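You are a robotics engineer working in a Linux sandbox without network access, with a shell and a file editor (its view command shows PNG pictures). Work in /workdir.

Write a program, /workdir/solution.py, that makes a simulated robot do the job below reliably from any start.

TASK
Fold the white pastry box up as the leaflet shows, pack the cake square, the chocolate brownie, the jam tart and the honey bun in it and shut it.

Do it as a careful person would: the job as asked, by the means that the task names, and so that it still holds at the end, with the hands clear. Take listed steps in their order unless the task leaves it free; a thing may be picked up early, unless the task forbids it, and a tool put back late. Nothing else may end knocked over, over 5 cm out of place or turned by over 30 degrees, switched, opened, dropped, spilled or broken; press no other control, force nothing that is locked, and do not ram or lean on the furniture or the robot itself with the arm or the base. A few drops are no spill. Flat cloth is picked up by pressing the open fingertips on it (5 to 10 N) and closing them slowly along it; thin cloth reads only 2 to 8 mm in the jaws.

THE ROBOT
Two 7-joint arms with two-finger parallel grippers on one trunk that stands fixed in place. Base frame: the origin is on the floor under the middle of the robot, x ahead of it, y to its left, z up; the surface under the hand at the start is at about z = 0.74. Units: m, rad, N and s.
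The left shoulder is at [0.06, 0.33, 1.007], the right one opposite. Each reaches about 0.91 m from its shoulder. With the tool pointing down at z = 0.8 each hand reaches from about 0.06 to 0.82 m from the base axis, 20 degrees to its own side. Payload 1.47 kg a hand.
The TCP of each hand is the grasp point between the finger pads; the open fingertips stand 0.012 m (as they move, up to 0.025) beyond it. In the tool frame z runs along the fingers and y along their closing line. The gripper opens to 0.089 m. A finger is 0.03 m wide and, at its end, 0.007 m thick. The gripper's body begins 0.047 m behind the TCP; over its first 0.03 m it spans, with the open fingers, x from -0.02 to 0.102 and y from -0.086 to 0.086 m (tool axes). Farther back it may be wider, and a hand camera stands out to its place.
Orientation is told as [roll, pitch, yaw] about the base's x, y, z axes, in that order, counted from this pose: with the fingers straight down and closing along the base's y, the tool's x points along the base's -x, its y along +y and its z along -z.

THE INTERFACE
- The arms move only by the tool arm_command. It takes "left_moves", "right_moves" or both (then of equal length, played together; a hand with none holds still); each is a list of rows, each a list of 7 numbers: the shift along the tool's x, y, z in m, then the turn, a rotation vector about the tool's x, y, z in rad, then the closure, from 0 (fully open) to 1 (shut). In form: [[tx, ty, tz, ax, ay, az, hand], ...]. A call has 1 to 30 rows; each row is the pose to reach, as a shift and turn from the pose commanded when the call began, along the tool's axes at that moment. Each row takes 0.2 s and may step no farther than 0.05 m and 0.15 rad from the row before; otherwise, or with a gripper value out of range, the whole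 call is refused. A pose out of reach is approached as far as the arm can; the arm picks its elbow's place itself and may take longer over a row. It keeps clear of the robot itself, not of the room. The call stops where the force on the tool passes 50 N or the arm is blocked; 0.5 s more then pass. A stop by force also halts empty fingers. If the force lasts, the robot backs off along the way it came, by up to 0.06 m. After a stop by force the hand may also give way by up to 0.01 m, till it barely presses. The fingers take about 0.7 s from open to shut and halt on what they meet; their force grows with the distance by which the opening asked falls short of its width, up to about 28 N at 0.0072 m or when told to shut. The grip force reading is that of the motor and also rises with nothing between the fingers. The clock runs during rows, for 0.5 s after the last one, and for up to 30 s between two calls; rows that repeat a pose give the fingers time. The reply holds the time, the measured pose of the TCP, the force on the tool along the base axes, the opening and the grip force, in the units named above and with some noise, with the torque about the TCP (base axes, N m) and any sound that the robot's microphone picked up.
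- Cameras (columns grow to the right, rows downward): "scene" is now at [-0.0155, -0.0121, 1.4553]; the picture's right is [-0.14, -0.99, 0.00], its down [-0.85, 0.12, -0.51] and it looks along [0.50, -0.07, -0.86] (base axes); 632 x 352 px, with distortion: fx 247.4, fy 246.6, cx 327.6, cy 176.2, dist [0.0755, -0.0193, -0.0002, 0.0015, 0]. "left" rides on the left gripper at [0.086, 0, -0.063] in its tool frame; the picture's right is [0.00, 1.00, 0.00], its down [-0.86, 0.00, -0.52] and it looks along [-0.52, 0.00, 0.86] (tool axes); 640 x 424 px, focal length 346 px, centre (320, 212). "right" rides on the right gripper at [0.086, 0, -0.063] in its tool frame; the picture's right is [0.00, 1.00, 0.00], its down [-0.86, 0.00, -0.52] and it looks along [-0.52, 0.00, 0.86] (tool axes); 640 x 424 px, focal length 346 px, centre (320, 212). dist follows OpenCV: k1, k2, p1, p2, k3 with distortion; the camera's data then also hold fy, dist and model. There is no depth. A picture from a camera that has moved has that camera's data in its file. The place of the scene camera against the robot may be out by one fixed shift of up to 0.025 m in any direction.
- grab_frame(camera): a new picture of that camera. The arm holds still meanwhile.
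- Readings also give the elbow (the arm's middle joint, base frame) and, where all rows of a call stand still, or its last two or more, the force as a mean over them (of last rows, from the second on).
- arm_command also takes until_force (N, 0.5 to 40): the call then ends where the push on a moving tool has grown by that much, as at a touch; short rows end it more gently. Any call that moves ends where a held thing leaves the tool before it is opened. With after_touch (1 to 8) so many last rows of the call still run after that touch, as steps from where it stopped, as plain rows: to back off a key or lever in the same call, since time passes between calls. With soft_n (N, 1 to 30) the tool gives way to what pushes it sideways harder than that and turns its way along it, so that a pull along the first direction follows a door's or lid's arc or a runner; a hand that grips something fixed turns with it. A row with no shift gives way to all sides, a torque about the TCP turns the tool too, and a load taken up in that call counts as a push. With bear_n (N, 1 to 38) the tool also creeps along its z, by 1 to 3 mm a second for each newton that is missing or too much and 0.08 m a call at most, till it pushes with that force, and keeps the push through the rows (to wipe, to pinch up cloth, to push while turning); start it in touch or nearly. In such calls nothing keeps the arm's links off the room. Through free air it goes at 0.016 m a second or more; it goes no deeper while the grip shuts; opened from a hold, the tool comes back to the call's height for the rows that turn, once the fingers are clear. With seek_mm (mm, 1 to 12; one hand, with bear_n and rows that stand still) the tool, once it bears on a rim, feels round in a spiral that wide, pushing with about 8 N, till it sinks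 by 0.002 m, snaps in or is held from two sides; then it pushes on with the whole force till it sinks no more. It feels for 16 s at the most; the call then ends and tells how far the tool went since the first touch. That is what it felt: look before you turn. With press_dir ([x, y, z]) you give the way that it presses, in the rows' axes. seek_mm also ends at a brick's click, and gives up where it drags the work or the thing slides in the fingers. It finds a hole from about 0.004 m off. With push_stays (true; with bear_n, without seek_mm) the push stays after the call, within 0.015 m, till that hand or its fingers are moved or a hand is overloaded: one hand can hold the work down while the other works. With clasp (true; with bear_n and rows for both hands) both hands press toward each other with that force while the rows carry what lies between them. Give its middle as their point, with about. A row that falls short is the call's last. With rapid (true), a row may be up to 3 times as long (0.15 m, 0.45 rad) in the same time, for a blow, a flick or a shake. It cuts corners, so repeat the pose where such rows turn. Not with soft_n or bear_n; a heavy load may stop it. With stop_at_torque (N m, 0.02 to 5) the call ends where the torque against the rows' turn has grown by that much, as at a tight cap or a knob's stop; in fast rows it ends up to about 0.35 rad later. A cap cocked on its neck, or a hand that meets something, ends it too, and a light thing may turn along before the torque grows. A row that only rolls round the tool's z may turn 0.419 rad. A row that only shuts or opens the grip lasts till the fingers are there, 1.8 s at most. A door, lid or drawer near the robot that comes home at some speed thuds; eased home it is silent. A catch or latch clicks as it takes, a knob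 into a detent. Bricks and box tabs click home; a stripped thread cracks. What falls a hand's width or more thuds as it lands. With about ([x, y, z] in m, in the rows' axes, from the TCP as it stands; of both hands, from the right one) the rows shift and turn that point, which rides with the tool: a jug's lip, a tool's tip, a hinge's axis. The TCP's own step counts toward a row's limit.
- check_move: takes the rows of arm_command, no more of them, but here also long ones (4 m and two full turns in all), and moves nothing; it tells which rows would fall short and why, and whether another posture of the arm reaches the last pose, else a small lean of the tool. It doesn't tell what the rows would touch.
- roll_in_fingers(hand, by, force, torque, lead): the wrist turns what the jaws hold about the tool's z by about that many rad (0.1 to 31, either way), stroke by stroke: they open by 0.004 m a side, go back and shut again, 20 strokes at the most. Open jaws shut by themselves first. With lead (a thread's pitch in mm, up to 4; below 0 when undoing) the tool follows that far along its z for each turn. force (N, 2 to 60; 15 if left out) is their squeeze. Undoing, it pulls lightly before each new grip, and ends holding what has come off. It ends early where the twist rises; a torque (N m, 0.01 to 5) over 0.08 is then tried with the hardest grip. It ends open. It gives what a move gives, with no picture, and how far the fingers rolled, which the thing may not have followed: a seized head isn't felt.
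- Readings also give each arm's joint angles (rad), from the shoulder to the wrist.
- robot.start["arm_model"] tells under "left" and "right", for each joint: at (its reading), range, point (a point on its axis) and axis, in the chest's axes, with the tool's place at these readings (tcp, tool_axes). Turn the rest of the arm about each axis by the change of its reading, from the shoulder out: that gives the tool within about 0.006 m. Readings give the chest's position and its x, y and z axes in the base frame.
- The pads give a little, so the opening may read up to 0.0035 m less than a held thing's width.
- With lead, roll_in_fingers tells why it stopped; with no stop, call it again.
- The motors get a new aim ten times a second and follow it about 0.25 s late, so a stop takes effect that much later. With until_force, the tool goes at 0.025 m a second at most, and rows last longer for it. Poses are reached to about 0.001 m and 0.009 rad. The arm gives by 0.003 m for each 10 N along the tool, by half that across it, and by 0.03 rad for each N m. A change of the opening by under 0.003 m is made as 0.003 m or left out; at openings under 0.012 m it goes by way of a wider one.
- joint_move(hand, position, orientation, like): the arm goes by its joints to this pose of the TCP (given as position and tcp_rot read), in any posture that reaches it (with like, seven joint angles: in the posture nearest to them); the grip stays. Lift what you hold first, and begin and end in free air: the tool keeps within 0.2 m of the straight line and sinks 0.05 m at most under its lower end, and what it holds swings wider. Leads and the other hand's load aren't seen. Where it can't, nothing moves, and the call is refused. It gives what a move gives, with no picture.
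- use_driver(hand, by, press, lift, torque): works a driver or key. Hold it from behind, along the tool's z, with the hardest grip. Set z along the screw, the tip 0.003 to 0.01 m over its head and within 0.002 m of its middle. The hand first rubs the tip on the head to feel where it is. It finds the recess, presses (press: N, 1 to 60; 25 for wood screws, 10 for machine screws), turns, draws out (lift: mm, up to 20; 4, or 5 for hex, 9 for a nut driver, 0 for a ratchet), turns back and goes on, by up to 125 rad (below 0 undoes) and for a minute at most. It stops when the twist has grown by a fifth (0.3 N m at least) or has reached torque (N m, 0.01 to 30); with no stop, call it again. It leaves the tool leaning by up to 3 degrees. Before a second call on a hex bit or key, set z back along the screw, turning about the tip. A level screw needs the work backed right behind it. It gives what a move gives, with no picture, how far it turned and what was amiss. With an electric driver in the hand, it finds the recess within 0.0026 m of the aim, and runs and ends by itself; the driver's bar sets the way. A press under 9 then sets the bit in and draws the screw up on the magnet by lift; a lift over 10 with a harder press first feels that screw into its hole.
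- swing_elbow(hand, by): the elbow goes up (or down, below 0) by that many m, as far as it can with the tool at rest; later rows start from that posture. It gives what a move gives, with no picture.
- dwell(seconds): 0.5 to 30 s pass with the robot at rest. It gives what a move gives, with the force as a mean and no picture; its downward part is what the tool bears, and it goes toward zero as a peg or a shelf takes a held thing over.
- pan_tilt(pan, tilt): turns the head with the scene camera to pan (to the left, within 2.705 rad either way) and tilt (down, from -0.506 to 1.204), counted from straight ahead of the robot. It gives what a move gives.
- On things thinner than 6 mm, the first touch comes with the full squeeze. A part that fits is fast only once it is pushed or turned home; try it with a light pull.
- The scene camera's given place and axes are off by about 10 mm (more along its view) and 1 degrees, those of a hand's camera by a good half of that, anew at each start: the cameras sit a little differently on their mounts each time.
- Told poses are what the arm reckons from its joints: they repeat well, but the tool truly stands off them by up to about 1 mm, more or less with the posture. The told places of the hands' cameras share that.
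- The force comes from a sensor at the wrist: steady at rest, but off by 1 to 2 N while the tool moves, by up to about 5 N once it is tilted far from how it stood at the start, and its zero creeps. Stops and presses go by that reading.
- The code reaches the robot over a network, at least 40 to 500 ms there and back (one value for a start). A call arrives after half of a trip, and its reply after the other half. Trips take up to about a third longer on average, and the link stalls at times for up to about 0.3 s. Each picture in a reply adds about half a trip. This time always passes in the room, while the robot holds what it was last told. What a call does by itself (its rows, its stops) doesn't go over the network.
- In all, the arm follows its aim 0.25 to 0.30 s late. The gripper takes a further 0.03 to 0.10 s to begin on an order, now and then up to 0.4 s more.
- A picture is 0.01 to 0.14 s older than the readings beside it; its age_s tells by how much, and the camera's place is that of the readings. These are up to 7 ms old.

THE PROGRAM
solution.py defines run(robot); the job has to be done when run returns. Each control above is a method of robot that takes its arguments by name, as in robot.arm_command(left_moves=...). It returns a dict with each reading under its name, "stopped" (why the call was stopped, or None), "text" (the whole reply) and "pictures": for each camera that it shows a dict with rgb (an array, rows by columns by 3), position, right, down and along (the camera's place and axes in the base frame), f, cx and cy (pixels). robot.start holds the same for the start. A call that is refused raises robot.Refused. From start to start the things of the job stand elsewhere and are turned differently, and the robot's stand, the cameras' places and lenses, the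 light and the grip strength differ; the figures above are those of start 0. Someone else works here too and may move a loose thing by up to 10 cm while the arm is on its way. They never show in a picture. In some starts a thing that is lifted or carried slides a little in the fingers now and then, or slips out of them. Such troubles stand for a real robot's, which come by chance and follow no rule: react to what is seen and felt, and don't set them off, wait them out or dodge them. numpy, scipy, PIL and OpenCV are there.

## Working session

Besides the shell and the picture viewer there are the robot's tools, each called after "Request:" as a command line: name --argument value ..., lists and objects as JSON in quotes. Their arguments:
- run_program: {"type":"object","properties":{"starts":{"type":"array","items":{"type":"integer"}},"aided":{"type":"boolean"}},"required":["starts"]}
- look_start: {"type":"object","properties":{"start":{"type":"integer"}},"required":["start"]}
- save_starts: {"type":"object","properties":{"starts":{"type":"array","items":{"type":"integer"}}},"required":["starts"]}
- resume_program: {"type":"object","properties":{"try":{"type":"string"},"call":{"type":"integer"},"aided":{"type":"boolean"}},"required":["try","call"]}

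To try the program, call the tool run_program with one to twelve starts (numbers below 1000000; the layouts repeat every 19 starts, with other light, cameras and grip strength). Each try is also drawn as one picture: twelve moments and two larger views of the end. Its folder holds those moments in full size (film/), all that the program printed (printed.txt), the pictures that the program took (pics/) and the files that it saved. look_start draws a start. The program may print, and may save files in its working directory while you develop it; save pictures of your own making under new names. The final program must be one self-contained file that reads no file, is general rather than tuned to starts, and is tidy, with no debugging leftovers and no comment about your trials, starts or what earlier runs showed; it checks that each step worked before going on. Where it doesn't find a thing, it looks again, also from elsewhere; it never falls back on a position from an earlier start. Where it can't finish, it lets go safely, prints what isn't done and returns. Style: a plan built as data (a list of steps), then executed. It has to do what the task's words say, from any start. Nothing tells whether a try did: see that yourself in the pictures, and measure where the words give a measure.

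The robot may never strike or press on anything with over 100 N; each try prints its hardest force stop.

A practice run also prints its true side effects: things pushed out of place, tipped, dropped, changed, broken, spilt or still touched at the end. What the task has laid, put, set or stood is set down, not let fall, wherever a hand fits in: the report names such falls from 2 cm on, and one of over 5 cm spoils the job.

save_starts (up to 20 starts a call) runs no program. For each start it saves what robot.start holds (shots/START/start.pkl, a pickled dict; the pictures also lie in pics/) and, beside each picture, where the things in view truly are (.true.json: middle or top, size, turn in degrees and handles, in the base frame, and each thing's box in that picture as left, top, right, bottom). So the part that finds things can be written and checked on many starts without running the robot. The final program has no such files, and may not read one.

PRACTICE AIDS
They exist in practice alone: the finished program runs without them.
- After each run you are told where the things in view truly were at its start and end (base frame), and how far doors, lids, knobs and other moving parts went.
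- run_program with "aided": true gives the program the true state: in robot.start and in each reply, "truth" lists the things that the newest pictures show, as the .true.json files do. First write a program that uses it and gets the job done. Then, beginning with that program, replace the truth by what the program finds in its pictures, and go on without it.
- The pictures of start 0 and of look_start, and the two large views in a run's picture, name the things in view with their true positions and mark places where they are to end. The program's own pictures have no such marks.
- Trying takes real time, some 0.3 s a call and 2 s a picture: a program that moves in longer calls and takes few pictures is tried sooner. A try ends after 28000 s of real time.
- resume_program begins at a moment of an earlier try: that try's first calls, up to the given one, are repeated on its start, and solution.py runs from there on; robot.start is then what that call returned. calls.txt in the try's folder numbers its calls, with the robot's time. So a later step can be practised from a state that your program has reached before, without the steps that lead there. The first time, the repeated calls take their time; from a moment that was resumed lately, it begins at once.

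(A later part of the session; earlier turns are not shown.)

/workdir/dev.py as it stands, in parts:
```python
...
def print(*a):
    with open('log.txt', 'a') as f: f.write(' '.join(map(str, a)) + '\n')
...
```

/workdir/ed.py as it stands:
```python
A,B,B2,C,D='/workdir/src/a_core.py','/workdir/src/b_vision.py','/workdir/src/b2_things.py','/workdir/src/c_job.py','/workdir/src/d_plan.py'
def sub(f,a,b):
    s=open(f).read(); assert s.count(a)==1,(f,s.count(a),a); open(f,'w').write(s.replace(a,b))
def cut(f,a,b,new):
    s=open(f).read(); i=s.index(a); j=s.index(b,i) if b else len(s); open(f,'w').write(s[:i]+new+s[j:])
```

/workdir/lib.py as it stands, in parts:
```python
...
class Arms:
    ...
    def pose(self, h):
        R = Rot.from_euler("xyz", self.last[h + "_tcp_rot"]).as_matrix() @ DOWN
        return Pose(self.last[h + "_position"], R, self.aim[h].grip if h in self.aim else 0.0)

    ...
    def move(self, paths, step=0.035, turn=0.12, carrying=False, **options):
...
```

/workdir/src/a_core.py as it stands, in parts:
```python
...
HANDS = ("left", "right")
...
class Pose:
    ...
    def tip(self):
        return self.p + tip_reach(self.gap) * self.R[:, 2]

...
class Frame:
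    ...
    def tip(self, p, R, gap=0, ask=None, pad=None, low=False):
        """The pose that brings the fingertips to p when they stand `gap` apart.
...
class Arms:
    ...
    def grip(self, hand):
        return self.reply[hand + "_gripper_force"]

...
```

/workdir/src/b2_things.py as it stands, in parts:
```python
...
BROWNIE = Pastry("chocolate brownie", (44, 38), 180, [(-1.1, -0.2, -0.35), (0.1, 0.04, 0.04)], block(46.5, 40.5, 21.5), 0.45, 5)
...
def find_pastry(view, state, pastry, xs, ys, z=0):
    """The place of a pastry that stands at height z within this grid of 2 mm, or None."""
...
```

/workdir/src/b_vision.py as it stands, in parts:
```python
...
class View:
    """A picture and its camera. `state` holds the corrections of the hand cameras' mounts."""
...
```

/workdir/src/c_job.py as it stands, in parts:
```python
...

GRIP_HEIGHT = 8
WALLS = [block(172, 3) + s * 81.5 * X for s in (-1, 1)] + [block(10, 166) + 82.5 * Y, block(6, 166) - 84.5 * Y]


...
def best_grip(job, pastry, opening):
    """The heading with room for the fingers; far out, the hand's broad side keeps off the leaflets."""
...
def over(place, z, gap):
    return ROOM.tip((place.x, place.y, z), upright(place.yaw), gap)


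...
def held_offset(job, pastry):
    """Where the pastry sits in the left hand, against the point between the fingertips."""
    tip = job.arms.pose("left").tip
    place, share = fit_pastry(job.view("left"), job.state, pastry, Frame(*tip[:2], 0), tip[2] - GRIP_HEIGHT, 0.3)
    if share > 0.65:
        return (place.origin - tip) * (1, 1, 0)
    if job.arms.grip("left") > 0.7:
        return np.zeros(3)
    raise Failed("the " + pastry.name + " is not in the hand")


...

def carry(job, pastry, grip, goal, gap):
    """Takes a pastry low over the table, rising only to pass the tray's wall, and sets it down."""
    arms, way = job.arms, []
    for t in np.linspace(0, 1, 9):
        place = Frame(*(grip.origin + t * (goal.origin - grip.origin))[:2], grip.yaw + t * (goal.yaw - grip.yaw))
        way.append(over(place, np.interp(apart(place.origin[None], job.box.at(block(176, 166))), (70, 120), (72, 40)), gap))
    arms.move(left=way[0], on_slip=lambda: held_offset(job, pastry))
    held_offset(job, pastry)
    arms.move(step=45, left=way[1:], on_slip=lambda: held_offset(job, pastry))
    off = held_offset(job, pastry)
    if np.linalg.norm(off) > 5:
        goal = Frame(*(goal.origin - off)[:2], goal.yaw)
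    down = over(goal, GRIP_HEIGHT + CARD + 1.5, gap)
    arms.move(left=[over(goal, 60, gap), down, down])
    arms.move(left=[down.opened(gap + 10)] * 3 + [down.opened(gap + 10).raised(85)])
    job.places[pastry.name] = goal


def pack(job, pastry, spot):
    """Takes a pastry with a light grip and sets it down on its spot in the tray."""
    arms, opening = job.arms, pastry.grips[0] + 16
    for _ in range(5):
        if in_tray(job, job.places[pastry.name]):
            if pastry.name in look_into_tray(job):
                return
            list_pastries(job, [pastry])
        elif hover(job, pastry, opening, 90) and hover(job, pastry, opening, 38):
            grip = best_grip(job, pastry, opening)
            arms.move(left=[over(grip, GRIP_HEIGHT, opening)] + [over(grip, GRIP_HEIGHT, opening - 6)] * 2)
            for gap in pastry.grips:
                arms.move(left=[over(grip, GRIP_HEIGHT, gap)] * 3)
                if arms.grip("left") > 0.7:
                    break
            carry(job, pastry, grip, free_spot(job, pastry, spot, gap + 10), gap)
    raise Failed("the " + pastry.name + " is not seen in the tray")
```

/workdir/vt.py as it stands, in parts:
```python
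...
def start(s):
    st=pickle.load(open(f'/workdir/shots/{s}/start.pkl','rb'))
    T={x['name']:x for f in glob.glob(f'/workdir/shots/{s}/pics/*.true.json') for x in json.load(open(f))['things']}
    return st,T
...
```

```bash
cd /workdir && grep -h " pack:1[0-9] \| pack:9 " runs/06*/log.txt runs/07*/log.txt 2>/dev/null | grep -o "L\[[^]]*\]F\[[^]]*\]g[0-9]*/[0-9.]*" | sed 's/.*\]g//' | sort | awk -F/ '{a[$1]=a[$1]" "$2} END{for(k in a) print k":"a[k]}' | sort -n | cut -c1-420; echo; grep -h "held thing" runs/06*/log.txt runs/07*/log.txt | awk '{print $2}' | sort | uniq -c; OMP_NUM_THREADS=1 timeout 500 python3 ptest.py brownie | cut -c1-900; awk '{printf "%s:%s%s ", $1,$2,($3=="grab_frame"?"g":($3=="joint_move"?"J":""))}' runs/076_start109/calls.txt
```

```text
38: 1.3 1.6 1.7 1.7 1.8 2.5 2.7
39: 1.7 1.7 1.9 2.2
40: 2.3 2.7
41: 1.9 2.3
42: 0.5 0.6 0.7 1.0 1.0 1.0 1.0 1.0 1.1 1.2 1.2 1.2 1.3 1.5 1.8 2.1
43: 1.4 1.5 2.8 3.6
44: 0 0 0 0 0 0 0 0 0 0 0.9 1.0 1.3 1.4 1.5 1.6 1.6 1.7 2.2 2.2
45: 0 1.1 1.1 1.1 2.3 2.7
46: 0.5 0.5 0.7 0.9 1.0 1.0 1.1 1.1 1.1 1.3 1.3 1.3 1.4 1.4 1.4 1.4 1.5 1.6 1.6 1.6 1.6 1.7 1.9 6
47: 0.7 0.8 1.0 1.1 1.2 1.2 1.2 1.4 1.5 2.2
48: 0.4 0.6 0.7 0.7 0.8 0.9 0.9 1.1 1.2 1.3 1.3 1.4 1.4 1.4 1.6 2.5 2.5
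49: 0.6 2.3
51: 0 0 0 0 0 0 0 2.5
52: 0 0 0 0 0 0 0 0 0 0 0 0
54: 0 0 0 0 0 0 0 0 0 0 0 0 0 0 0 0 0 0 0 0 0 0 0 0
55: 0 0 0 0 0 0 0 0 0
56: 0 0 0 0 0 0 0 0 0 0 0 0 0
57: 0 0 0 0 0 0 0 0 0 0 0 0 0 0 0 0 0 0 0 0 0 0

      3 brace_sides:21
      2 carry:6
      4 carry:8
      2 let_go:7
      1 move:6
     18 pack:12
      1 pitch_tray:7
     17 roll_inner_w:17
      8 roll_inner_w:20
      3 roll_inner_w:32
      6 roll_inner_w:39
      1 seat_tabs:20
      1 shut_lid:31
      5 shut_lid:32
      1 shut_lid:35
1:0.2 2:8.2 3:9.7 4:10.1 5:10.6 6:13.9 7:14.3 8:14.9 9:18.3 10:18.8 11:19.3 12:23.3 13:23.7 14:26.6 15:26.9 16:27.4 17:30.2 18:31.8 19:35.4 20:37.9 21:39.5 22:39.9 23:40.4 24:43.0 25:44.6 26:48.1 27:50.6 28:52.1 29:52.6 30:53.1 31:55.7 32:58.4 33:60.2 34:62.2 35:66.3 36:68.7 37:72.8 38:76.3 39:80.7 40:82.5 41:82.9 42:83.5 43:86.6 44:88.1 45:89.8 46:91.7 47:98.2 48:101.8 49:103.3 50:105.0 51:105.4 52:106.0 53:107.9 54:110.4 55:112.3 56:115.3 57:120.0 58:123.3 59:125.7 60:127.2 61:129.2 62:129.6 63:130.1 64:132.5 65:134.3 66:136.2 67:138.0 68:141.8 69:145.1 70:148.2 71:149.9 72:151.8 73:152.2 74:152.8 75:155.1 76:161.5 77:163.4 78:164.9 79:167.0 80:169.7 81:171.6 82:177.4 83:180.1 84:180.5 85:181.0 86:183.2 87:188.9 88:190.6 89:192.5 90:193.8 91:197.6 92:200.9 93:203.2 94:204.6 95:210.4 96:210.8 97:211.4 98:213.9 99:219.6 100:221.3 101:223.2 102:224.6 103:228.4 104:231.7 105:234.3 106:235.8 107:241.5 108:241.8 109:242.3 110:244.7 111:246.9 112:249.5 113:252.8 114:256.9 115:259.8 116:260.2 117:260.8 118:265.0 119:270.8 120:273.2 121:275.1 122:280.2 123:282.3 124:284.1 125:287.2 126:290.0 127:293.9 128:299.7 129:300.1 130:300.7 131:306.8 132:308.9 133:311.6 134:313.5 135:315.1 136:318.3 137:320.0 138:322.4 139:326.4 140:327.5 141:328.8 142:330.0 143:332.1 144:333.8 145:335.4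 146:337.7 147:339.2 148:341.1 149:343.2 150:345.7 151:348.3 152:351.5 153:354.1 154:355.5 155:361.2 156:361.6 157:362.2 158:365.2 159:371.3 160:374.1 161:379.2 162:386.1 163:392.7 164:393.1 165:393.7 166:400.0 167:402.7 168:405.6 169:407.7 170:411.1 171:414.4 172:420.3 173:424.7 174:428.6 175:432.1 176:438.2 177:442.4 178:444.9 179:447.6 180:450.9 181:454.0 182:457.7 183:460.4 184:463.7 185:464.1 186:464.7 187:469.1 188:471.2 189:473.2 190:475.5 191:479.9 192:482.7 193:484.8 194:489.0 195:491.8 196:494.4 197:496.9 198:500.8 199:504.3 200:504.6 201:505.2 202:508.8 203:509.1 204:510.9 205:511.3 206:513.8 207:515.3 208:517.0 209:518.2 210:518.6 211:521.6 212:521.9 213:524.1 214:526.5 215:530.5 216:530.9 217:534.0 218:534.4 219:536.0 220:536.5 221:538.3 222:539.8 223:540.9 224:541.3 225:544.2 226:544.6 227:546.5 228:548.8 229:550.6 230:550.9 231:554.5 232:554.9 233:556.5 234:556.9 235:558.5 236:560.1 237:561.3 238:561.6 239:566.7 240:567.1 241:569.8 242:572.1 243:575.4 244:575.8 245:578.4 246:578.8 247:580.5 248:580.9 249:582.8 250:584.3 251:585.4 252:585.8 253:587.2 254:587.5 255:590.5 256:591.0 257:593.0 258:595.5 259:597.2 260:597.6 261:601.6 262:604.4 263:606.7 264:608.8 265:612.1 266:612.5 267:613.0 268:616.5 269:618.4 270:624.1 271:626.1 272:628.4 273:630.0 274:631.7 275:634.4 276:636.2 277:638.1 278:639.6 279:643.1 280:644.8 281:647.9 282:649.7 283:650.0 284:650.6 285:654.5 286:654.9 Traceback (most recent call last):
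  File "/workdir/ptest.py", line 31, in <module>
    with Pool(os.cpu_count()) as P: R=sum(P.map(one,items()),[])
                                                    ~~~~~^^
  File "/workdir/ptest.py", line 6, in items
    for o in pickle.load(open('v/pset.pkl','rb')):
                         ~~~~^^^^^^^^^^^^^^^^^^^
FileNotFoundError: [Errno 2] No such file or directory: 'v/pset.pkl'
```

```bash
cd /workdir && cat > solution.py <<'E'
def run(robot):
    r=robot.start
    print(r["text"][:1500])
    for c in ("scene","left","right"): robot.grab_frame(camera=c)
E
```

```text
(no output)
```

Request:
resume_program --try "076_start109" --call 78

```text
start 109: the program ran to its end; ended at 167 s after 3 calls; force stops 1, the hardest at 54 N; side effects: bake box is still touched; picture: runs/080_start109/film.png
truly, at the start (base frame, m): white pastry box middle [0.403, -0.146, 0.741], turned 165.0 degrees; cake square middle [0.357, 0.108, 0.752], turned 103.0 degrees; white pastry box inside top [0.402, -0.148, 0.743], turned 165.0 degrees; chocolate brownie middle [0.491, 0.095, 0.751], turned 15.0 degrees; jam tart middle [0.515, 0.294, 0.75], turned 136.0 degrees; honey bun middle [0.312, 0.217, 0.752], turned -139.0 degrees; box leaflet middle [0.697, -0.157, 0.873], turned -86.0 degrees; white pastry box left front ear middle [0.534, -0.064, 0.741], turned to -0.0 degrees (shut 90.0, open 0.0); white pastry box left side middle [0.505, -0.173, 0.741], turned to 0.0 degrees (shut 90.0, open 0.0); white pastry box front wall middle [0.431, -0.039, 0.741], turned to -0.0 degrees (shut 90.0, open 0.0); white pastry box wall top middle [0.438, -0.012, 0.741], turned to -0.0 degrees (shut 90.0, open 0.0); white pastry box inner wall middle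 [0.445, 0.015, 0.741], turned to 0.0 degrees (shut 90.0, open 0.0); white pastry box left back ear middle [0.477, -0.28, 0.741], turned to 0.0 degrees (shut 90.0, open 0.0); white pastry box right front ear middle [0.328, -0.011, 0.741], turned to -0.0 degrees (shut 90.0, open 0.0); white pastry box back wall middle [0.375, -0.254, 0.741], turned to -0.0 degrees (shut 90.0, open 0.0); white pastry box right side middle [0.3, -0.12, 0.741], turned to 0.0 degrees (shut 90.0, open 0.0)
truly, at the end (base frame, m): white pastry box middle [0.378, -0.146, 0.741], turned 180.0 degrees; cake square middle [0.357, 0.108, 0.752], turned 103.0 degrees; white pastry box inside top [0.378, -0.148, 0.743], turned 180.0 degrees; chocolate brownie middle [0.491, 0.095, 0.751], turned 15.0 degrees; jam tart middle [0.515, 0.294, 0.75], turned 136.0 degrees; honey bun middle [0.312, 0.217, 0.752], turned -139.0 degrees; white pastry box back wall middle [0.378, -0.257, 0.743], turned to 3.1 degrees (shut 90.0, open 0.0); white pastry box left back ear middle [0.439, -0.229, 0.772], turned to 91.3 degrees (shut 90.0, open 0.0); white pastry box right back ear middle [0.315, -0.228, 0.773], turned to 92.6 degrees (shut 90.0, open 0.0); white pastry box left side middle [0.466, -0.146, 0.765], turned to 75.3 degrees (shut 90.0, open 0.0); white pastry box right side middle [0.289, -0.146, 0.765], turned to 72.3 degrees (shut 90.0, open 0.0); white pastry box left front ear middle [0.467, -0.034, 0.765], turned to -0.9 degrees (shut 90.0, open 0.0); white pastry box inner wall middle [0.378, 0.021, 0.742], turned to -0.0 degrees (shut 90.0, open 0.0); white pastry box lid middle [0.377, -0.363, 0.747], turned to -1.3 degrees (shut 90.0, open 0.0); white pastry box front wall middle [0.378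, -0.035, 0.742], turned to 0.0 degrees (shut 90.0, open 0.0); white pastry box wall top middle [0.378, -0.007, 0.742], turned to -0.0 degrees (shut 90.0, open 0.0)
truly, parts that move: white pastry box left front ear turns from 90 (shut) to 0 (open) degrees: -0 at the start, -13.6 to 0.4 on the way, -0.9 at the end; white pastry box left side turns from 90 (shut) to 0 (open) degrees: 0 at the start, 0 to 141.1 on the way, 75.3 at the end; white pastry box front wall turns from 90 (shut) to 0 (open) degrees: -0 at the start, -0 to 1.1 on the way, 0 at the end; white pastry box wall top turns from 90 (shut) to 0 (open) degrees: -0 at the start, -0 to -0 on the way, -0 at the end; white pastry box inner wall turns from 90 (shut) to 0 (open) degrees: 0 at the start, 0 to 0 on the way, -0 at the end; white pastry box left back ear turns from 90 (shut) to 0 (open) degrees: 0 at the start, -13.6 to 172 on the way, 91.3 at the end; white pastry box right front ear turns from 90 (shut) to 0 (open) degrees: -0 at the start, -3.8 to -0 on the way, -1 at the end; white pastry box back wall turns from 90 (shut) to 0 (open) degrees: -0 at the start, -0 to 24.6 on the way, 3.1 at the end
time: 164.9
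left_position: [0.4752, 0.0341, 0.8722]
left_tcp_rot: [0.002, 0.433, 1.578]
left_contact_force: [1.2, -0.7, -1.8]
left_mean force: [1.18, -0.56, -1.64]
left_moment: [-0.03, 0.15, -0.07]
left_finger_gap: 0.0
left_gripper_force: 22.5
left_joint angles: [0.042, 0.168, 0.483, 2.236, 0.539, 0.607, -1.477]
left_elbow: [0.1539, 0.3021, 1.288]
right_position: [0.3788, -0.2003, 0.7676]
right_tcp_rot: [0.003, -0.03, 1.571]
right_contact_force: [-1.3, -0.3, 3.3]
right_mean force: [-7.42, -3.57, 18.06]
right_moment: [-0.01, -0.05, -0.02]
right_finger_gap: 0.0
right_gripper_force: 22.0
right_joint angles: [-0.909, 0.099, 1.244, 2.707, -0.168, 0.401, 2.059]
right_elbow: [0.1269, -0.335, 1.2969]
right joints allow a turn about the tool's z of: [1.047, -5.934]
chest position: [-0.0001, -0.0003, 1.0069]
chest axes: [[1.0, 0.0, 0.0001], [0.0, 1.0, 0.0001], [-0.0001, -0.0001, 1.0]]
head pan, tilt: [0.208, 1.042]
stops so far: 1, the hardest at 54 N
stopped in row 4 (right hand): the force on the tool passed its limit at 54 N (the readings are from after the stop); the commanded pose is now the measured one
```

```bash
cd /workdir && cat > solution.py <<'E'
def run(robot):
    def show(t,r): print(t, r["time"], r["right_position"], r["right_tcp_rot"], r["right_contact_force"], r["right_joint angles"], r["right_elbow"], r.get("stopped"))
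    show('start',robot.start)
    print([ (j["range"]) for j in robot.start["arm_model"]["right"]["joints"]] if "arm_model" in robot.start and isinstance(robot.start["arm_model"]["right"],dict) and "joints" in robot.start["arm_model"]["right"] else '')
    for _ in range(6):
        show('still',robot.arm_command(right_moves=[[0,0,0,0,0,0,1]]*2))
E
```

```text
(no output)
```

Request:
resume_program --try "076_start109" --call 77

```text
start 109: the program ran to its end; ended at 171 s after 6 calls; force stops 0; side effects: none; picture: runs/081_start109/film.png
truly, at the start (base frame, m): white pastry box middle [0.403, -0.146, 0.741], turned 165.0 degrees; cake square middle [0.357, 0.108, 0.752], turned 103.0 degrees; white pastry box inside top [0.402, -0.148, 0.743], turned 165.0 degrees; chocolate brownie middle [0.491, 0.095, 0.751], turned 15.0 degrees; jam tart middle [0.515, 0.294, 0.75], turned 136.0 degrees; honey bun middle [0.312, 0.217, 0.752], turned -139.0 degrees; box leaflet middle [0.697, -0.157, 0.873], turned -86.0 degrees; white pastry box left front ear middle [0.534, -0.064, 0.741], turned to -0.0 degrees (shut 90.0, open 0.0); white pastry box left side middle [0.505, -0.173, 0.741], turned to 0.0 degrees (shut 90.0, open 0.0); white pastry box front wall middle [0.431, -0.039, 0.741], turned to -0.0 degrees (shut 90.0, open 0.0); white pastry box wall top middle [0.438, -0.012, 0.741], turned to -0.0 degrees (shut 90.0, open 0.0); white pastry box inner wall middle [0.445, 0.015, 0.741], turned to 0.0 degrees (shut 90.0, open 0.0); white pastry box left back ear middle [0.477, -0.28, 0.741], turned to 0.0 degrees (shut 90.0, open 0.0); white pastry box right front ear middle [0.328, -0.011, 0.741], turned to -0.0 degrees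 (shut 90.0, open 0.0); white pastry box back wall middle [0.375, -0.254, 0.741], turned to -0.0 degrees (shut 90.0, open 0.0); white pastry box right side middle [0.3, -0.12, 0.741], turned to 0.0 degrees (shut 90.0, open 0.0)
truly, at the end (base frame, m): white pastry box middle [0.376, -0.147, 0.741], turned 180.0 degrees; cake square middle [0.357, 0.108, 0.752], turned 103.0 degrees; white pastry box inside top [0.376, -0.148, 0.743], turned 180.0 degrees; chocolate brownie middle [0.491, 0.095, 0.751], turned 15.0 degrees; jam tart middle [0.515, 0.294, 0.75], turned 136.0 degrees; honey bun middle [0.312, 0.217, 0.752], turned -139.0 degrees; white pastry box back wall middle [0.376, -0.258, 0.742], turned to 2.1 degrees (shut 90.0, open 0.0); white pastry box left back ear middle [0.437, -0.229, 0.772], turned to 91.4 degrees (shut 90.0, open 0.0); white pastry box right back ear middle [0.313, -0.228, 0.773], turned to 92.6 degrees (shut 90.0, open 0.0); white pastry box left side middle [0.464, -0.147, 0.765], turned to 75.3 degrees (shut 90.0, open 0.0); white pastry box right side middle [0.287, -0.146, 0.765], turned to 72.3 degrees (shut 90.0, open 0.0); white pastry box left front ear middle [0.465, -0.035, 0.765], turned to -0.9 degrees (shut 90.0, open 0.0); white pastry box inner wall middle [0.377, 0.02, 0.742], turned to -0.0 degrees (shut 90.0, open 0.0); white pastry box lid middle [0.376, -0.364, 0.745], turned to -1.1 degrees (shut 90.0, open 0.0); white pastry box wall top middle [0.377, -0.008, 0.742], turned to -0.0 degrees (shut 90.0, open 0.0); white pastry box front wall middle [0.377, -0.035, 0.742], turned to 0.0 degrees (shut 90.0, open 0.0)
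truly, parts that move: white pastry box left front ear turns from 90 (shut) to 0 (open) degrees: -0 at the start, -13.6 to 0.4 on the way, -0.9 at the end; white pastry box left side turns from 90 (shut) to 0 (open) degrees: 0 at the start, 0 to 141.1 on the way, 75.3 at the end; white pastry box front wall turns from 90 (shut) to 0 (open) degrees: -0 at the start, -0 to 1.1 on the way, 0 at the end; white pastry box wall top turns from 90 (shut) to 0 (open) degrees: -0 at the start, -0 to -0 on the way, -0 at the end; white pastry box inner wall turns from 90 (shut) to 0 (open) degrees: 0 at the start, 0 to 0 on the way, -0 at the end; white pastry box left back ear turns from 90 (shut) to 0 (open) degrees: 0 at the start, -13.6 to 172 on the way, 91.4 at the end; white pastry box right front ear turns from 90 (shut) to 0 (open) degrees: -0 at the start, -3.8 to -0 on the way, -1 at the end; white pastry box back wall turns from 90 (shut) to 0 (open) degrees: -0 at the start, -0 to 24.6 on the way, 2.1 at the end
start 163.4 [0.3756, -0.2016, 0.7709] [-0.002, -0.051, 1.576] [-0.6, 0.0, 0.0] [-1.07, 0.019, 1.436, 2.731, 0.073, 0.389, 1.866] [0.112, -0.316, 1.3001] None

still 164.7 [0.3756, -0.2013, 0.7709] [-0.002, -0.051, 1.576] [-0.4, 0.0, 0.0] [-1.066, 0.019, 1.436, 2.731, 0.075, 0.387, 1.866] [0.112, -0.316, 1.3001] None
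still 166.0 [0.3756, -0.2013, 0.7709] [-0.002, -0.051, 1.576] [-0.5, 0.2, 0.0] [-1.066, 0.019, 1.436, 2.731, 0.075, 0.387, 1.866] [0.112, -0.316, 1.3001] None
still 167.3 [0.3756, -0.2013, 0.7709] [-0.002, -0.051, 1.576] [-0.7, 0.1, -0.2] [-1.066, 0.019, 1.436, 2.731, 0.075, 0.387, 1.866] [0.112, -0.316, 1.3001] None
still 168.6 [0.3756, -0.2013, 0.7709] [-0.002, -0.051, 1.576] [-0.6, 0.2, 0.1] [-1.066, 0.019, 1.436, 2.731, 0.075, 0.387, 1.866] [0.112, -0.316, 1.3001] None
still 169.9 [0.3756, -0.2013, 0.7709] [-0.002, -0.051, 1.576] [-0.6, 0.2, 0.1] [-1.066, 0.019, 1.436, 2.731, 0.075, 0.387, 1.866] [0.112, -0.316, 1.3001] None
still 171.2 [0.3756, -0.2013, 0.7709] [-0.002, -0.051, 1.576] [-0.5, 0.1, 0.0] [-1.066, 0.019, 1.436, 2.731, 0.075, 0.387, 1.866] [0.112, -0.316, 1.3001] None
```

```bash
cd /workdir; cat vt.py | head -30; cat > t23.py <<'E'
from vt import *
import glob
from multiprocessing import Pool
def load(f):
    with open(f,'rb') as h:
        while True:
            try: yield pickle.load(h)
            except EOFError: return
def one(d):
    out=[]
    try:
        st=[j for at,i,j in load(d+'/jobs.pkl') if i==15]
        if not st: return out
        st=st[0]
        for o in load(d+'/views.pkl'):
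            if o['tag']!='15' or o['cam']!='left' or BROWNIE.name not in o['truth']: continue
            class R: start=o['reply']
            A=Arms(R); v=View('left',dict(o['pic'],rgb=cv2.imdecode(o['pic']['rgb'],1)),[A.pose(h) for h in HANDS])
            t=o['truth'][BROWNIE.name]; c=np.array(t['centre'])*1000; span=np.arange(-130,131,2)
            pl=find_pastry(v,st['state'],BROWNIE,c[0]+span,c[1]+span)
            out.append((d[5:],o['n'],round(A.pose('left').tip[2]),pl and round((pl.yaw-t['yaw'])%180-90),pl and (pl.origin-c)[:2].round(1).tolist(),np.round(np.array(t['size'])*1000,1).tolist()))
    except FileNotFoundError: pass
    return out
if __name__=='__main__':
    with Pool(os.cpu_count()) as P:
        for r in sum(P.map(one,sorted(glob.glob('runs/06*')+glob.glob('runs/07[0-5]*'))),[]): print(*r)
E
OMP_NUM_THREADS=1 timeout 500 python3 t23.py
```

```text
# offline vision helpers
import sys,json,glob,pickle,time,os
exec(open('/workdir/src/a_core.py').read()); exec(open('/workdir/src/b_vision.py').read()); exec(open('/workdir/src/b2_things.py').read())
np.set_printoptions(precision=1,suppress=True,linewidth=200)
FLAT={p.name:0.0 for p in PANELS[1:]}
def start(s):
    st=pickle.load(open(f'/workdir/shots/{s}/start.pkl','rb'))
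    T={x['name']:x for f in glob.glob(f'/workdir/shots/{s}/pics/*.true.json') for x in json.load(open(f))['things']}
    return st,T
def true_pose(T):
    b=T['white pastry box']; return dict(x=b['centre'][0]*1000,y=b['centre'][1]*1000,yaw=b['yaw']%360-180)
def draw(view,state,sc=1,gamma=0.8):
    im=(255*(view.rgb[:,:,::-1]/255.)**gamma).astype(np.uint8); im=cv2.resize(im,None,fx=sc,fy=sc,interpolation=cv2.INTER_CUBIC)
    r=visible_rims(view,state); off=find_edges(view,r,3)
    for p,o in zip(r.pixel,off):
        q=((p+0.5)*sc-0.5)*16
        cv2.circle(im,(int(q[0]),int(q[1])),18,(0,220,0) if abs(o)<1.5 else (0,0,255),-1,cv2.LINE_AA,4)
    return im
def sheet(ims,cols,f='/workdir/v/a.png'):
    h=max(i.shape[0] for i in ims); w=max(i.shape[1] for i in ims)
    ims=[cv2.copyMakeBorder(i,0,h-i.shape[0],0,w-i.shape[1],0) for i in ims]
    while len(ims)%cols: ims.append(ims[0]*0)
    cv2.imwrite(f,np.vstack([np.hstack(ims[i:i+cols]) for i in range(0,len(ims),cols)]))
exec(open('/workdir/src/dev.py').read())
def views_of(run):
    out=[]
    with open(glob.glob(f'/workdir/runs/{run}')[0]+'/views.pkl','rb') as f:
        while True:
            try: d=pickle.load(f)
            except EOFError: break
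065_start0 217 91 0 [-0.3, -0.5] [48.0, 42.0, 22.0]
065_start0 219 39 0 [0.0, -0.4] [48.0, 42.0, 22.0]
066_start2 191 89 -1 [-0.2, 0.8] [48.0, 42.0, 22.0]
066_start2 193 37 0 [0.0, 1.0] [48.0, 42.0, 22.0]
066_start3 205 92 0 [0.7, 0.0] [48.0, 42.0, 22.0]
066_start3 207 40 0 [0.2, 0.7] [48.0, 42.0, 22.0]
066_start4 197 91 1 [-0.3, -1.1] [48.0, 42.0, 22.0]
066_start4 199 39 1 [-0.3, -0.8] [48.0, 42.0, 22.0]
066_start5 185 89 1 [-0.3, -0.5] [48.0, 42.0, 22.0]
066_start5 187 38 0 [-0.3, -0.5] [48.0, 42.0, 22.0]
066_start6 191 90 0 [-0.3, -0.9] [48.0, 42.0, 22.0]
066_start6 193 38 0 [-0.5, -1.5] [48.0, 42.0, 22.0]
072_start10 193 90 -1 [0.6, 0.8] [48.0, 42.0, 22.0]
072_start10 195 37 0 [0.8, 0.9] [48.0, 42.0, 22.0]
072_start11 185 90 0 [-0.3, 0.7] [48.0, 42.0, 22.0]
072_start11 187 40 0 [0.1, 0.8] [48.0, 42.0, 22.0]
072_start13 198 91 0 [0.0, -0.2] [48.0, 42.0, 22.0]
072_start13 200 39 1 [0.3, 0.4] [48.0, 42.0, 22.0]
072_start14 199 90 0 [-0.5, 0.8] [48.0, 42.0, 22.0]
072_start14 201 38 -1 [-3.7, -5.1] [48.0, 42.0, 22.0]
072_start14 204 293 3 [0.8, -0.1] [48.0, 42.0, 22.0]
072_start14 206 90 0 [-0.3, 0.3] [48.0, 42.0, 22.0]
072_start14 208 38 0 [-0.1, 0.3] [48.0, 42.0, 22.0]
072_start15 185 89 0 [-0.7, 0.6] [48.0, 42.0, 22.0]
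072_start15 187 38 0 [0.0, 1.4] [48.0, 42.0, 22.0]
072_start18 184 89 2 [-0.3, 0.0] [48.0, 42.0, 22.0]
072_start18 186 37 1 [0.2, -0.4] [48.0, 42.0, 22.0]
072_start8 183 89 -1 [0.3, 0.9] [48.0, 42.0, 22.0]
072_start8 185 37 0 [0.6, 1.2] [48.0, 42.0, 22.0]
072_start9 191 90 -1 [0.3, 0.0] [48.0, 42.0, 22.0]
072_start9 193 38 0 [0.7, 0.5] [48.0, 42.0, 22.0]
074_start20 198 89 -2 [0.7, -0.8] [48.0, 42.0, 22.0]
074_start20 200 38 -2 [0.4, -0.6] [48.0, 42.0, 22.0]
074_start23 206 91 0 [-0.8, -0.2] [48.0, 42.0, 22.0]
074_start23 208 38 0 [-0.5, 0.4] [48.0, 42.0, 22.0]
074_start24 185 90 1 [0.1, -0.5] [48.0, 42.0, 22.0]
074_start24 187 38 1 [0.0, -0.1] [48.0, 42.0, 22.0]
074_start25 193 91 1 [0.8, 1.2] [48.0, 42.0, 22.0]
074_start25 195 38 1 [1.4, 1.6] [48.0, 42.0, 22.0]
074_start30 191 91 -1 [0.1, -0.3] [48.0, 42.0, 22.0]
074_start30 193 39 0 [0.4, -1.6] [48.0, 42.0, 22.0]
074_start30 196 89 0 [0.9, -1.8] [48.0, 42.0, 22.0]
074_start30 198 38 0 [0.3, -1.6] [48.0, 42.0, 22.0]
074_start33 192 90 1 [-0.3, -0.9] [48.0, 42.0, 22.0]
074_start33 194 38 0 [0.4, -3.4] [48.0, 42.0, 22.0]
074_start33 197 91 2 [-1.0, 0.3] [48.0, 42.0, 22.0]
074_start33 200 90 1 [-0.4, -0.3] [48.0, 42.0, 22.0]
074_start33 202 38 1 [-0.7, 0.3] [48.0, 42.0, 22.0]
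074_start34 215 91 -1 [0.1, 1.2] [48.0, 42.0, 22.0]
074_start34 217 39 0 [0.7, 1.5] [48.0, 42.0, 22.0]
075_start36 203 89 -1 [-0.2, -1.1] [48.0, 42.0, 22.0]
075_start36 205 37 0 [-0.2, -2.0] [48.0, 42.0, 22.0]
```

```bash
cd /workdir && cat > e_.py <<'E'
from ed import *
sub(C,'''            grip = best_grip(job, pastry, opening)
            arms.move(left=[over(grip, GRIP_HEIGHT, opening)] + [over(grip, GRIP_HEIGHT, opening - 6)] * 2)
            for gap in pastry.grips:
                arms.move(left=[over(grip, GRIP_HEIGHT, gap)] * 3)
                if arms.grip("left") > 0.7:
                    break
            carry(''','''            grip = best_grip(job, pastry, opening)
            gap = take(job, pastry, grip, opening)
            carry(''')
sub(C,'''    arms, opening = job.arms, pastry.grips[0] + 16
''','''    opening = pastry.grips[0] + 16
''')
sub(C,'''def carry(job, pastry, grip, goal, gap):''','''def take(job, pastry, grip, opening):
    """Closes lightly on a pastry and tells the opening; the narrower grip needs both sight and touch to call for it."""
    quarter_turns = round((grip.yaw - job.places[pastry.name].yaw) / 90)
    job.arms.move(left=[over(grip, GRIP_HEIGHT, opening)] + [over(grip, GRIP_HEIGHT, opening - 6)] * 2)
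    for gap in pastry.grips[:1 + quarter_turns % 2]:
        job.arms.move(left=[over(grip, GRIP_HEIGHT, gap)] * 4)
        if job.arms.grip("left") > LIGHT_GRIP:
            break
    return gap


def carry(job, pastry, grip, goal, gap):''')
sub(C,'''    if job.arms.grip("left") > 0.7:
        return np.zeros(3)''','''    if job.arms.grip("left") > LIGHT_GRIP:
        return np.zeros(3)''')
sub(C,'GRIP_HEIGHT = 8\n','GRIP_HEIGHT = 8\nLIGHT_GRIP = 0.7\n')
E
python3 e_.py && ./mk final && cat t22.py
```

```text
import glob,pickle,numpy as np,re,sys
for d in sorted(glob.glob('/workdir/runs/0[5-9]*')):
    try: f=open(d+'/views.pkl','rb')
    except OSError: continue
    last={}; out=[]
    while True:
        try: o=pickle.load(f)
        except Exception: break
        for k,v in o['truth'].items():
            if k in('honey bun','jam tart','cake square','chocolate brownie'):
                c=np.array(v['centre'])*1000
                if k in last and np.linalg.norm((c-last[k][0])[:2])>12 and not last[k][1] and c[2]<757 and not o['tag'].startswith(('held','tray')): out.append(f"{k[-4:]}@{o['n']}/{o['tag']} {np.linalg.norm((c-last[k][0])[:2]):.0f}")
                last[k]=(c,(k in last and last[k][1]) or c[2]>757 or o['tag']=='held'+k)
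    prev=None; step=''
    for l in open(d+'/log.txt'):
        if l.startswith('=='): step=l.split()[1]
        if l.startswith('  seen'): prev=None
        m=re.search(r' d\[(-?\d+),(-?\d+)\]',l)
        if m:
            p=np.array([int(m[1]),int(m[2])])
            if prev is not None and np.linalg.norm(p-prev)>20 and step not in('3','10','13','19','9','12') and 'drag_to_edge:17' not in l and 'look_down' not in l: out.append(f'box@{l.split()[0]}/{step} {l.split()[1]} {p-prev}')
            prev=p
    if out: print(d.split('/')[-1],'; '.join(out)[:200])
```

```bash
cd /workdir && sed -i "s|    prev=None; step=''|    prev=None; step=''\n    import os\n    if not os.path.exists(d+'/log.txt'): continue|" t22.py && timeout 500 python3 t22.py; OMP_NUM_THREADS=1 timeout 280 python3 sim.py 0 2>&1 | tail -5
```

```text
053_start17 wnie@194/16 433; box@15/2 drag_to_edge:16 [-59 -13]
055_start6 box@12/1 list_pastrie:4 [16 19]
057_start7 box@100/ run:12 [-40  -3]; box@102/ run:8 [40  3]; box@103/ run:12 [41 -1]; box@105/ run:8 [-41   1]; box@106/ run:12 [-44  -1]; box@108/ run:8 [44  1]; box@109/ run:12 [31 -3]
058_start16 box@16/2 drag_to_edge:18 [-58  24]; box@57/5 fold_ear:20 [44  6]
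058_start17 box@16/2 drag_to_edge:18 [-57 -13]; box@54/5 fold_ear:20 [48  6]
058_start6 box@12/1 list_pastrie:4 [16 19]; box@16/2 drag_to_edge:18 [ 13 -34]; box@21/2 drag_to_edge:18 [ 25 -44]; box@28/2 drag_to_edge:18 [-13  33]; box@60/5 fold_ear:20 [49  7]; box@71/5 fold_ear:20 [42  9];
058_start7 box@16/2 drag_to_edge:18 [ -63 -118]; box@69/5 fold_ear:20 [48  7]; box@148/11 roll_inner_w:19 [  0 -33]
059_start0 box@19/2 drag_to_edge:19 [-39   0]
059_start12 box@12/1 list_pastrie:4 [-10 -41]; box@19/2 drag_to_edge:19 [-65 -49]
059_start6 box@12/1 list_pastrie:4 [16 19]; box@19/2 drag_to_edge:19 [ 21 -49]
059_start7 box@20/2 drag_to_edge:19 [ -73 -128]
066_start1 box@154/11 roll_inner_w:35 [  3 -25]
066_start2 box@12/1 list_pastrie:5 [ 33 -15]
066_start5 box@12/1 list_pastrie:5 [-18 -21]
066_start6 box@12/1 list_pastrie:5 [16 19]
072_start14 wnie@201/15 56; wnie@204/15 37; box@12/1 list_pastrie:5 [-16  23]; box@274/20 shut_lid:28 [-1 21]; box@279/20 shut_lid:33 [-2 74]
072_start9  bun@208/16 60
073_start8 wnie@259/19 169
074_start20 uare@244/18 94
074_start24 box@12/1 list_pastrie:5 [-21   4]
074_start25 box@12/1 list_pastrie:5 [ -1 -21]
074_start30 wnie@193/15 76; box@12/1 list_pastrie:5 [31 -4]
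074_start33 wnie@194/15 65; wnie@197/15 17; box@12/1 list_pastrie:5 [-10 -22]
## 0 edge 255 box 388,-248 work y -250 pack 420,-197 leaf 0.579 calls,rows [195, 1676]
   
```

```bash
cd /workdir && ./mk final && cp solution.py final_v2.py && grep -n "def take(" -A 32 solution.py | sed -n 1,12p; python3 -m pyflakes solution.py 2>&1 | head
```

```text
1451:def take(job, pastry, grip, opening):
1452-    """Closes lightly on a pastry and tells the opening; the narrower grip needs both sight and touch to call for it."""
1453-    quarter_turns = round((grip.yaw - job.places[pastry.name].yaw) / 90)
1454-    job.arms.move(left=[over(grip, GRIP_HEIGHT, opening)] + [over(grip, GRIP_HEIGHT, opening - 6)] * 2)
1455-    for gap in pastry.grips[:1 + quarter_turns % 2]:
1456-        job.arms.move(left=[over(grip, GRIP_HEIGHT, gap)] * 4)
1457-        if job.arms.grip("left") > LIGHT_GRIP:
1458-            break
1459-    return gap
1460-
1461-
1462-def carry(job, pastry, grip, goal, gap):
python3.13: No module named pyflakes
```

Request:
run_program --starts '[112,113,114,115,116,117,118,119,120,121,122,123]'

```text
start 112: the program ran to its end; ended at 730 s after 322 calls; force stops 0; side effects: none; picture: runs/082_start112/film.png
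truly, at the start (base frame, m): white pastry box middle [0.383, -0.165, 0.741], turned -176.0 degrees; cake square middle [0.535, 0.1, 0.752], turned 143.0 degrees; white pastry box inside top [0.383, -0.167, 0.743], turned -176.0 degrees; chocolate brownie middle [0.423, 0.258, 0.751], turned 101.0 degrees; jam tart middle [0.279, 0.058, 0.75], turned 169.0 degrees; honey bun middle [0.369, 0.143, 0.752], turned 29.0 degrees; box leaflet middle [0.647, -0.187, 0.873], turned -85.0 degrees; t-shirt leaflet middle [0.689, 0.35, 0.873], turned -90.0 degrees; white pastry box left back ear middle [0.496, -0.269, 0.741], turned to 0.0 degrees (shut 90.0, open 0.0); white pastry box left lid wing middle [0.493, -0.379, 0.741], turned to 0.0 degrees (shut 90.0, open 0.0); white pastry box left side middle [0.489, -0.158, 0.741], turned to 0.0 degrees (shut 90.0, open 0.0); white pastry box back wall middle [0.39, -0.276, 0.741], turned to -0.0 degrees (shut 90.0, open 0.0); white pastry box lid middle [0.397, -0.382, 0.741], turned to 0.0 degrees (shut 90.0, open 0.0); white pastry box left front ear middle [0.482, -0.046, 0.741], turned to -0.0 degrees (shut 90.0, open 0.0); white pastry box lid flap middle [0.404, -0.483, 0.741], turned to 0.0 degrees (shut 90.0, open 0.0); white pastry box right back ear middle [0.285, -0.282, 0.741], turned to 0.0 degrees (shut 90.0, open 0.0)
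truly, at the end (base frame, m): white pastry box inside top [0.396, 0.0, 0.743], turned 179.0 degrees; white pastry box wall top middle [0.398, 0.085, 0.791], turned to 83.7 degrees (shut 90.0, open 0.0); white pastry box lid middle [0.396, -0.006, 0.79], turned to 93.0 degrees (shut 90.0, open 0.0); white pastry box lid flap middle [0.397, 0.077, 0.769], turned to 86.7 degrees (shut 90.0, open 0.0); white pastry box inner wall middle [0.398, 0.081, 0.767], turned to 95.4 degrees (shut 90.0, open 0.0); white pastry box front wall middle [0.398, 0.088, 0.766], turned to 89.4 degrees (shut 90.0, open 0.0); white pastry box right lid wing middle [0.32, -0.002, 0.771], turned to 91.9 degrees (shut 90.0, open 0.0); white pastry box left lid wing middle [0.473, -0.004, 0.771], turned to 91.8 degrees (shut 90.0, open 0.0); white pastry box right side middle [0.316, 0.002, 0.766], turned to 91.2 degrees (shut 90.0, open 0.0); white pastry box left side middle [0.478, 0.0, 0.766], turned to 90.3 degrees (shut 90.0, open 0.0); white pastry box back wall middle [0.395, -0.086, 0.766], turned to 87.5 degrees (shut 90.0, open 0.0); box leaflet middle [0.647, -0.187, 0.873], turned -85.0 degrees; t-shirt leaflet middle [0.689, 0.35, 0.873], turned -90.0 degrees
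truly, parts that move: white pastry box left back ear turns from 90 (shut) to 0 (open) degrees: 0 at the start, -14.3 to 172 on the way, 89.4 at the end; white pastry box left lid wing turns from 90 (shut) to 0 (open) degrees: 0 at the start, 0 to 172 on the way, 91.8 at the end; white pastry box left side turns from 90 (shut) to 0 (open) degrees: 0 at the start, 0 to 141.4 on the way, 90.3 at the end; white pastry box back wall turns from 90 (shut) to 0 (open) degrees: -0 at the start, -0.1 to 91.1 on the way, 87.5 at the end; white pastry box lid turns from 90 (shut) to 0 (open) degrees: 0 at the start, -2.4 to 93 on the way, 93 at the end; white pastry box left front ear turns from 90 (shut) to 0 (open) degrees: -0 at the start, -14.3 to 172 on the way, 89.6 at the end; white pastry box lid flap turns from 90 (shut) to 0 (open) degrees: 0 at the start, 0 to 124.9 on the way, 86.7 at the end; white pastry box right back ear turns from 90 (shut) to 0 (open) degrees: 0 at the start, -5 to 172 on the way, 89.5 at the end

start 113: the program ran to its end; ended at 638 s after 276 calls; force stops 1, the hardest at 50 N; side effects: none; picture: runs/082_start113/film.png
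truly, at the start (base frame, m): white pastry box middle [0.48, -0.14, 0.741], turned 177.0 degrees; cake square middle [0.537, 0.125, 0.752], turned 17.0 degrees; white pastry box inside top [0.48, -0.142, 0.743], turned 177.0 degrees; chocolate brownie middle [0.423, 0.221, 0.751], turned -24.0 degrees; jam tart middle [0.594, 0.251, 0.75], turned 78.0 degrees; honey bun middle [0.501, 0.304, 0.752], turned -173.0 degrees; box leaflet middle [0.741, -0.19, 0.873], turned -95.0 degrees; white pastry box left side middle [0.586, -0.146, 0.741], turned to 0.0 degrees (shut 90.0, open 0.0); white pastry box left back ear middle [0.58, -0.257, 0.741], turned to 0.0 degrees (shut 90.0, open 0.0); white pastry box back wall middle [0.474, -0.251, 0.741], turned to -0.0 degrees (shut 90.0, open 0.0); white pastry box left front ear middle [0.593, -0.034, 0.741], turned to -0.0 degrees (shut 90.0, open 0.0); white pastry box left lid wing middle [0.563, -0.366, 0.741], turned to 0.0 degrees (shut 90.0, open 0.0); white pastry box front wall middle [0.487, -0.029, 0.741], turned to -0.0 degrees (shut 90.0, open 0.0); white pastry box lid middle [0.468, -0.357, 0.741], turned to 0.0 degrees (shut 90.0, open 0.0); white pastry box right side middle [0.374, -0.134, 0.741], turned to 0.0 degrees (shut 90.0, open 0.0); white pastry box right back ear middle [0.368, -0.244, 0.741], turned to 0.0 degrees (shut 90.0, open 0.0)
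truly, at the end (base frame, m): white pastry box inside top [0.42, 0.002, 0.743], turned -179.0 degrees; white pastry box wall top middle [0.419, 0.087, 0.791], turned to 90.0 degrees (shut 90.0, open 0.0); white pastry box lid middle [0.42, -0.003, 0.79], turned to 93.0 degrees (shut 90.0, open 0.0); white pastry box lid flap middle [0.419, 0.079, 0.769], turned to 86.7 degrees (shut 90.0, open 0.0); white pastry box inner wall middle [0.419, 0.083, 0.766], turned to 89.2 degrees (shut 90.0, open 0.0); white pastry box front wall middle [0.419, 0.091, 0.766], turned to 89.4 degrees (shut 90.0, open 0.0); white pastry box right lid wing middle [0.344, -0.001, 0.771], turned to 92.2 degrees (shut 90.0, open 0.0); white pastry box left lid wing middle [0.496, 0.0, 0.771], turned to 92.1 degrees (shut 90.0, open 0.0); white pastry box right side middle [0.338, 0.003, 0.766], turned to 90.2 degrees (shut 90.0, open 0.0); white pastry box left side middle [0.501, 0.004, 0.766], turned to 90.0 degrees (shut 90.0, open 0.0); white pastry box back wall middle [0.421, -0.084, 0.766], turned to 87.5 degrees (shut 90.0, open 0.0); box leaflet middle [0.741, -0.19, 0.873], turned -95.0 degrees
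truly, parts that move: white pastry box left side turns from 90 (shut) to 0 (open) degrees: 0 at the start, 0 to 141.4 on the way, 90 at the end; white pastry box left back ear turns from 90 (shut) to 0 (open) degrees: 0 at the start, -14.2 to 172 on the way, 89.6 at the end; white pastry box back wall turns from 90 (shut) to 0 (open) degrees: -0 at the start, -0 to 91.2 on the way, 87.5 at the end; white pastry box left front ear turns from 90 (shut) to 0 (open) degrees: -0 at the start, -14.2 to 172 on the way, 89.6 at the end; white pastry box left lid wing turns from 90 (shut) to 0 (open) degrees: 0 at the start, 0 to 172 on the way, 92.1 at the end; white pastry box front wall turns from 90 (shut) to 0 (open) degrees: -0 at the start, -0 to 94.1 on the way, 89.4 at the end; white pastry box lid turns from 90 (shut) to 0 (open) degrees: 0 at the start, -3.3 to 93 on the way, 93 at the end; white pastry box right side turns from 90 (shut) to 0 (open) degrees: 0 at the start, 0 to 137.1 on the way, 90.2 at the end

start 114: the program ran to its end; ended at 620 s after 296 calls; force stops 0; side effects: none; picture: runs/082_start114/film.png
truly, at the start (base frame, m): white pastry box middle [0.388, -0.248, 0.741], turned 172.0 degrees; cake square middle [0.487, -0.026, 0.752], turned -127.0 degrees; white pastry box inside top [0.388, -0.25, 0.743], turned 172.0 degrees; chocolate brownie middle [0.445, 0.156, 0.751], turned -36.0 degrees; jam tart middle [0.338, 0.175, 0.75], turned 152.0 degrees; honey bun middle [0.318, 0.013, 0.752], turned -119.0 degrees; white pastry box left side middle [0.493, -0.263, 0.741], turned to 0.0 degrees (shut 90.0, open 0.0); box leaflet middle [0.687, -0.252, 0.873], turned -87.0 degrees; white pastry box left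 back ear middle [0.478, -0.372, 0.741], turned to 0.0 degrees (shut 90.0, open 0.0); white pastry box left front ear middle [0.509, -0.151, 0.741], turned to -0.0 degrees (shut 90.0, open 0.0); white pastry box back wall middle [0.373, -0.358, 0.741], turned to -0.0 degrees (shut 90.0, open 0.0); white pastry box front wall middle [0.404, -0.138, 0.741], turned to -0.0 degrees (shut 90.0, open 0.0); white pastry box wall top middle [0.407, -0.11, 0.741], turned to -0.0 degrees (shut 90.0, open 0.0); white pastry box right side middle [0.283, -0.234, 0.741], turned to -0.0 degrees (shut 90.0, open 0.0); white pastry box inner wall middle [0.411, -0.083, 0.741], turned to 0.0 degrees (shut 90.0, open 0.0); white pastry box right back ear middle [0.268, -0.343, 0.741], turned to 0.0 degrees (shut 90.0, open 0.0)
truly, at the end (base frame, m): white pastry box inside top [0.42, 0.004, 0.743], turned 179.0 degrees; white pastry box wall top middle [0.421, 0.089, 0.79], turned to 90.7 degrees (shut 90.0, open 0.0); white pastry box lid middle [0.42, -0.001, 0.79], turned to 93.1 degrees (shut 90.0, open 0.0); white pastry box lid flap middle [0.421, 0.081, 0.769], turned to 86.6 degrees (shut 90.0, open 0.0); white pastry box inner wall middle [0.421, 0.085, 0.766], turned to 88.5 degrees (shut 90.0, open 0.0); white pastry box front wall middle [0.421, 0.093, 0.766], turned to 89.4 degrees (shut 90.0, open 0.0); white pastry box left lid wing middle [0.496, 0.001, 0.771], turned to 91.1 degrees (shut 90.0, open 0.0); white pastry box right lid wing middle [0.343, 0.003, 0.771], turned to 91.4 degrees (shut 90.0, open 0.0); white pastry box right side middle [0.339, 0.007, 0.766], turned to 91.1 degrees (shut 90.0, open 0.0); white pastry box left side middle [0.501, 0.005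, 0.766], turned to 89.9 degrees (shut 90.0, open 0.0); white pastry box back wall middle [0.419, -0.082, 0.766], turned to 87.5 degrees (shut 90.0, open 0.0); box leaflet middle [0.687, -0.252, 0.873], turned -87.0 degrees; folded yellow t-shirt middle [0.41, 0.351, 0.77], turned -89.0 degrees; folded pink t-shirt middle [0.416, 0.357, 0.75], turned -91.0 degrees; t-shirt leaflet middle [0.739, 0.25, 0.873], turned -90.0 degrees
truly, parts that move: white pastry box left side turns from 90 (shut) to 0 (open) degrees: 0 at the start, 0 to 140.4 on the way, 89.9 at the end; white pastry box left back ear turns from 90 (shut) to 0 (open) degrees: 0 at the start, -12.2 to 172 on the way, 89.4 at the end; white pastry box left front ear turns from 90 (shut) to 0 (open) degrees: -0 at the start, -12.2 to 172 on the way, 89.6 at the end; white pastry box back wall turns from 90 (shut) to 0 (open) degrees: -0 at the start, -0.9 to 91.4 on the way, 87.5 at the end; white pastry box front wall turns from 90 (shut) to 0 (open) degrees: -0 at the start, -0 to 92.1 on the way, 89.4 at the end; white pastry box wall top turns from 90 (shut) to 0 (open) degrees: -0 at the start, -0 to 98.5 on the way, 90.7 at the end; white pastry box right side turns from 90 (shut) to 0 (open) degrees: -0 at the start, -0 to 137 on the way, 91.1 at the end; white pastry box inner wall turns from 90 (shut) to 0 (open) degrees: 0 at the start, 0 to 110.3 on the way, 88.5 at the end

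start 115: the program ran to its end; ended at 608 s after 278 calls; force stops 0; side effects: none; picture: runs/082_start115/film.png
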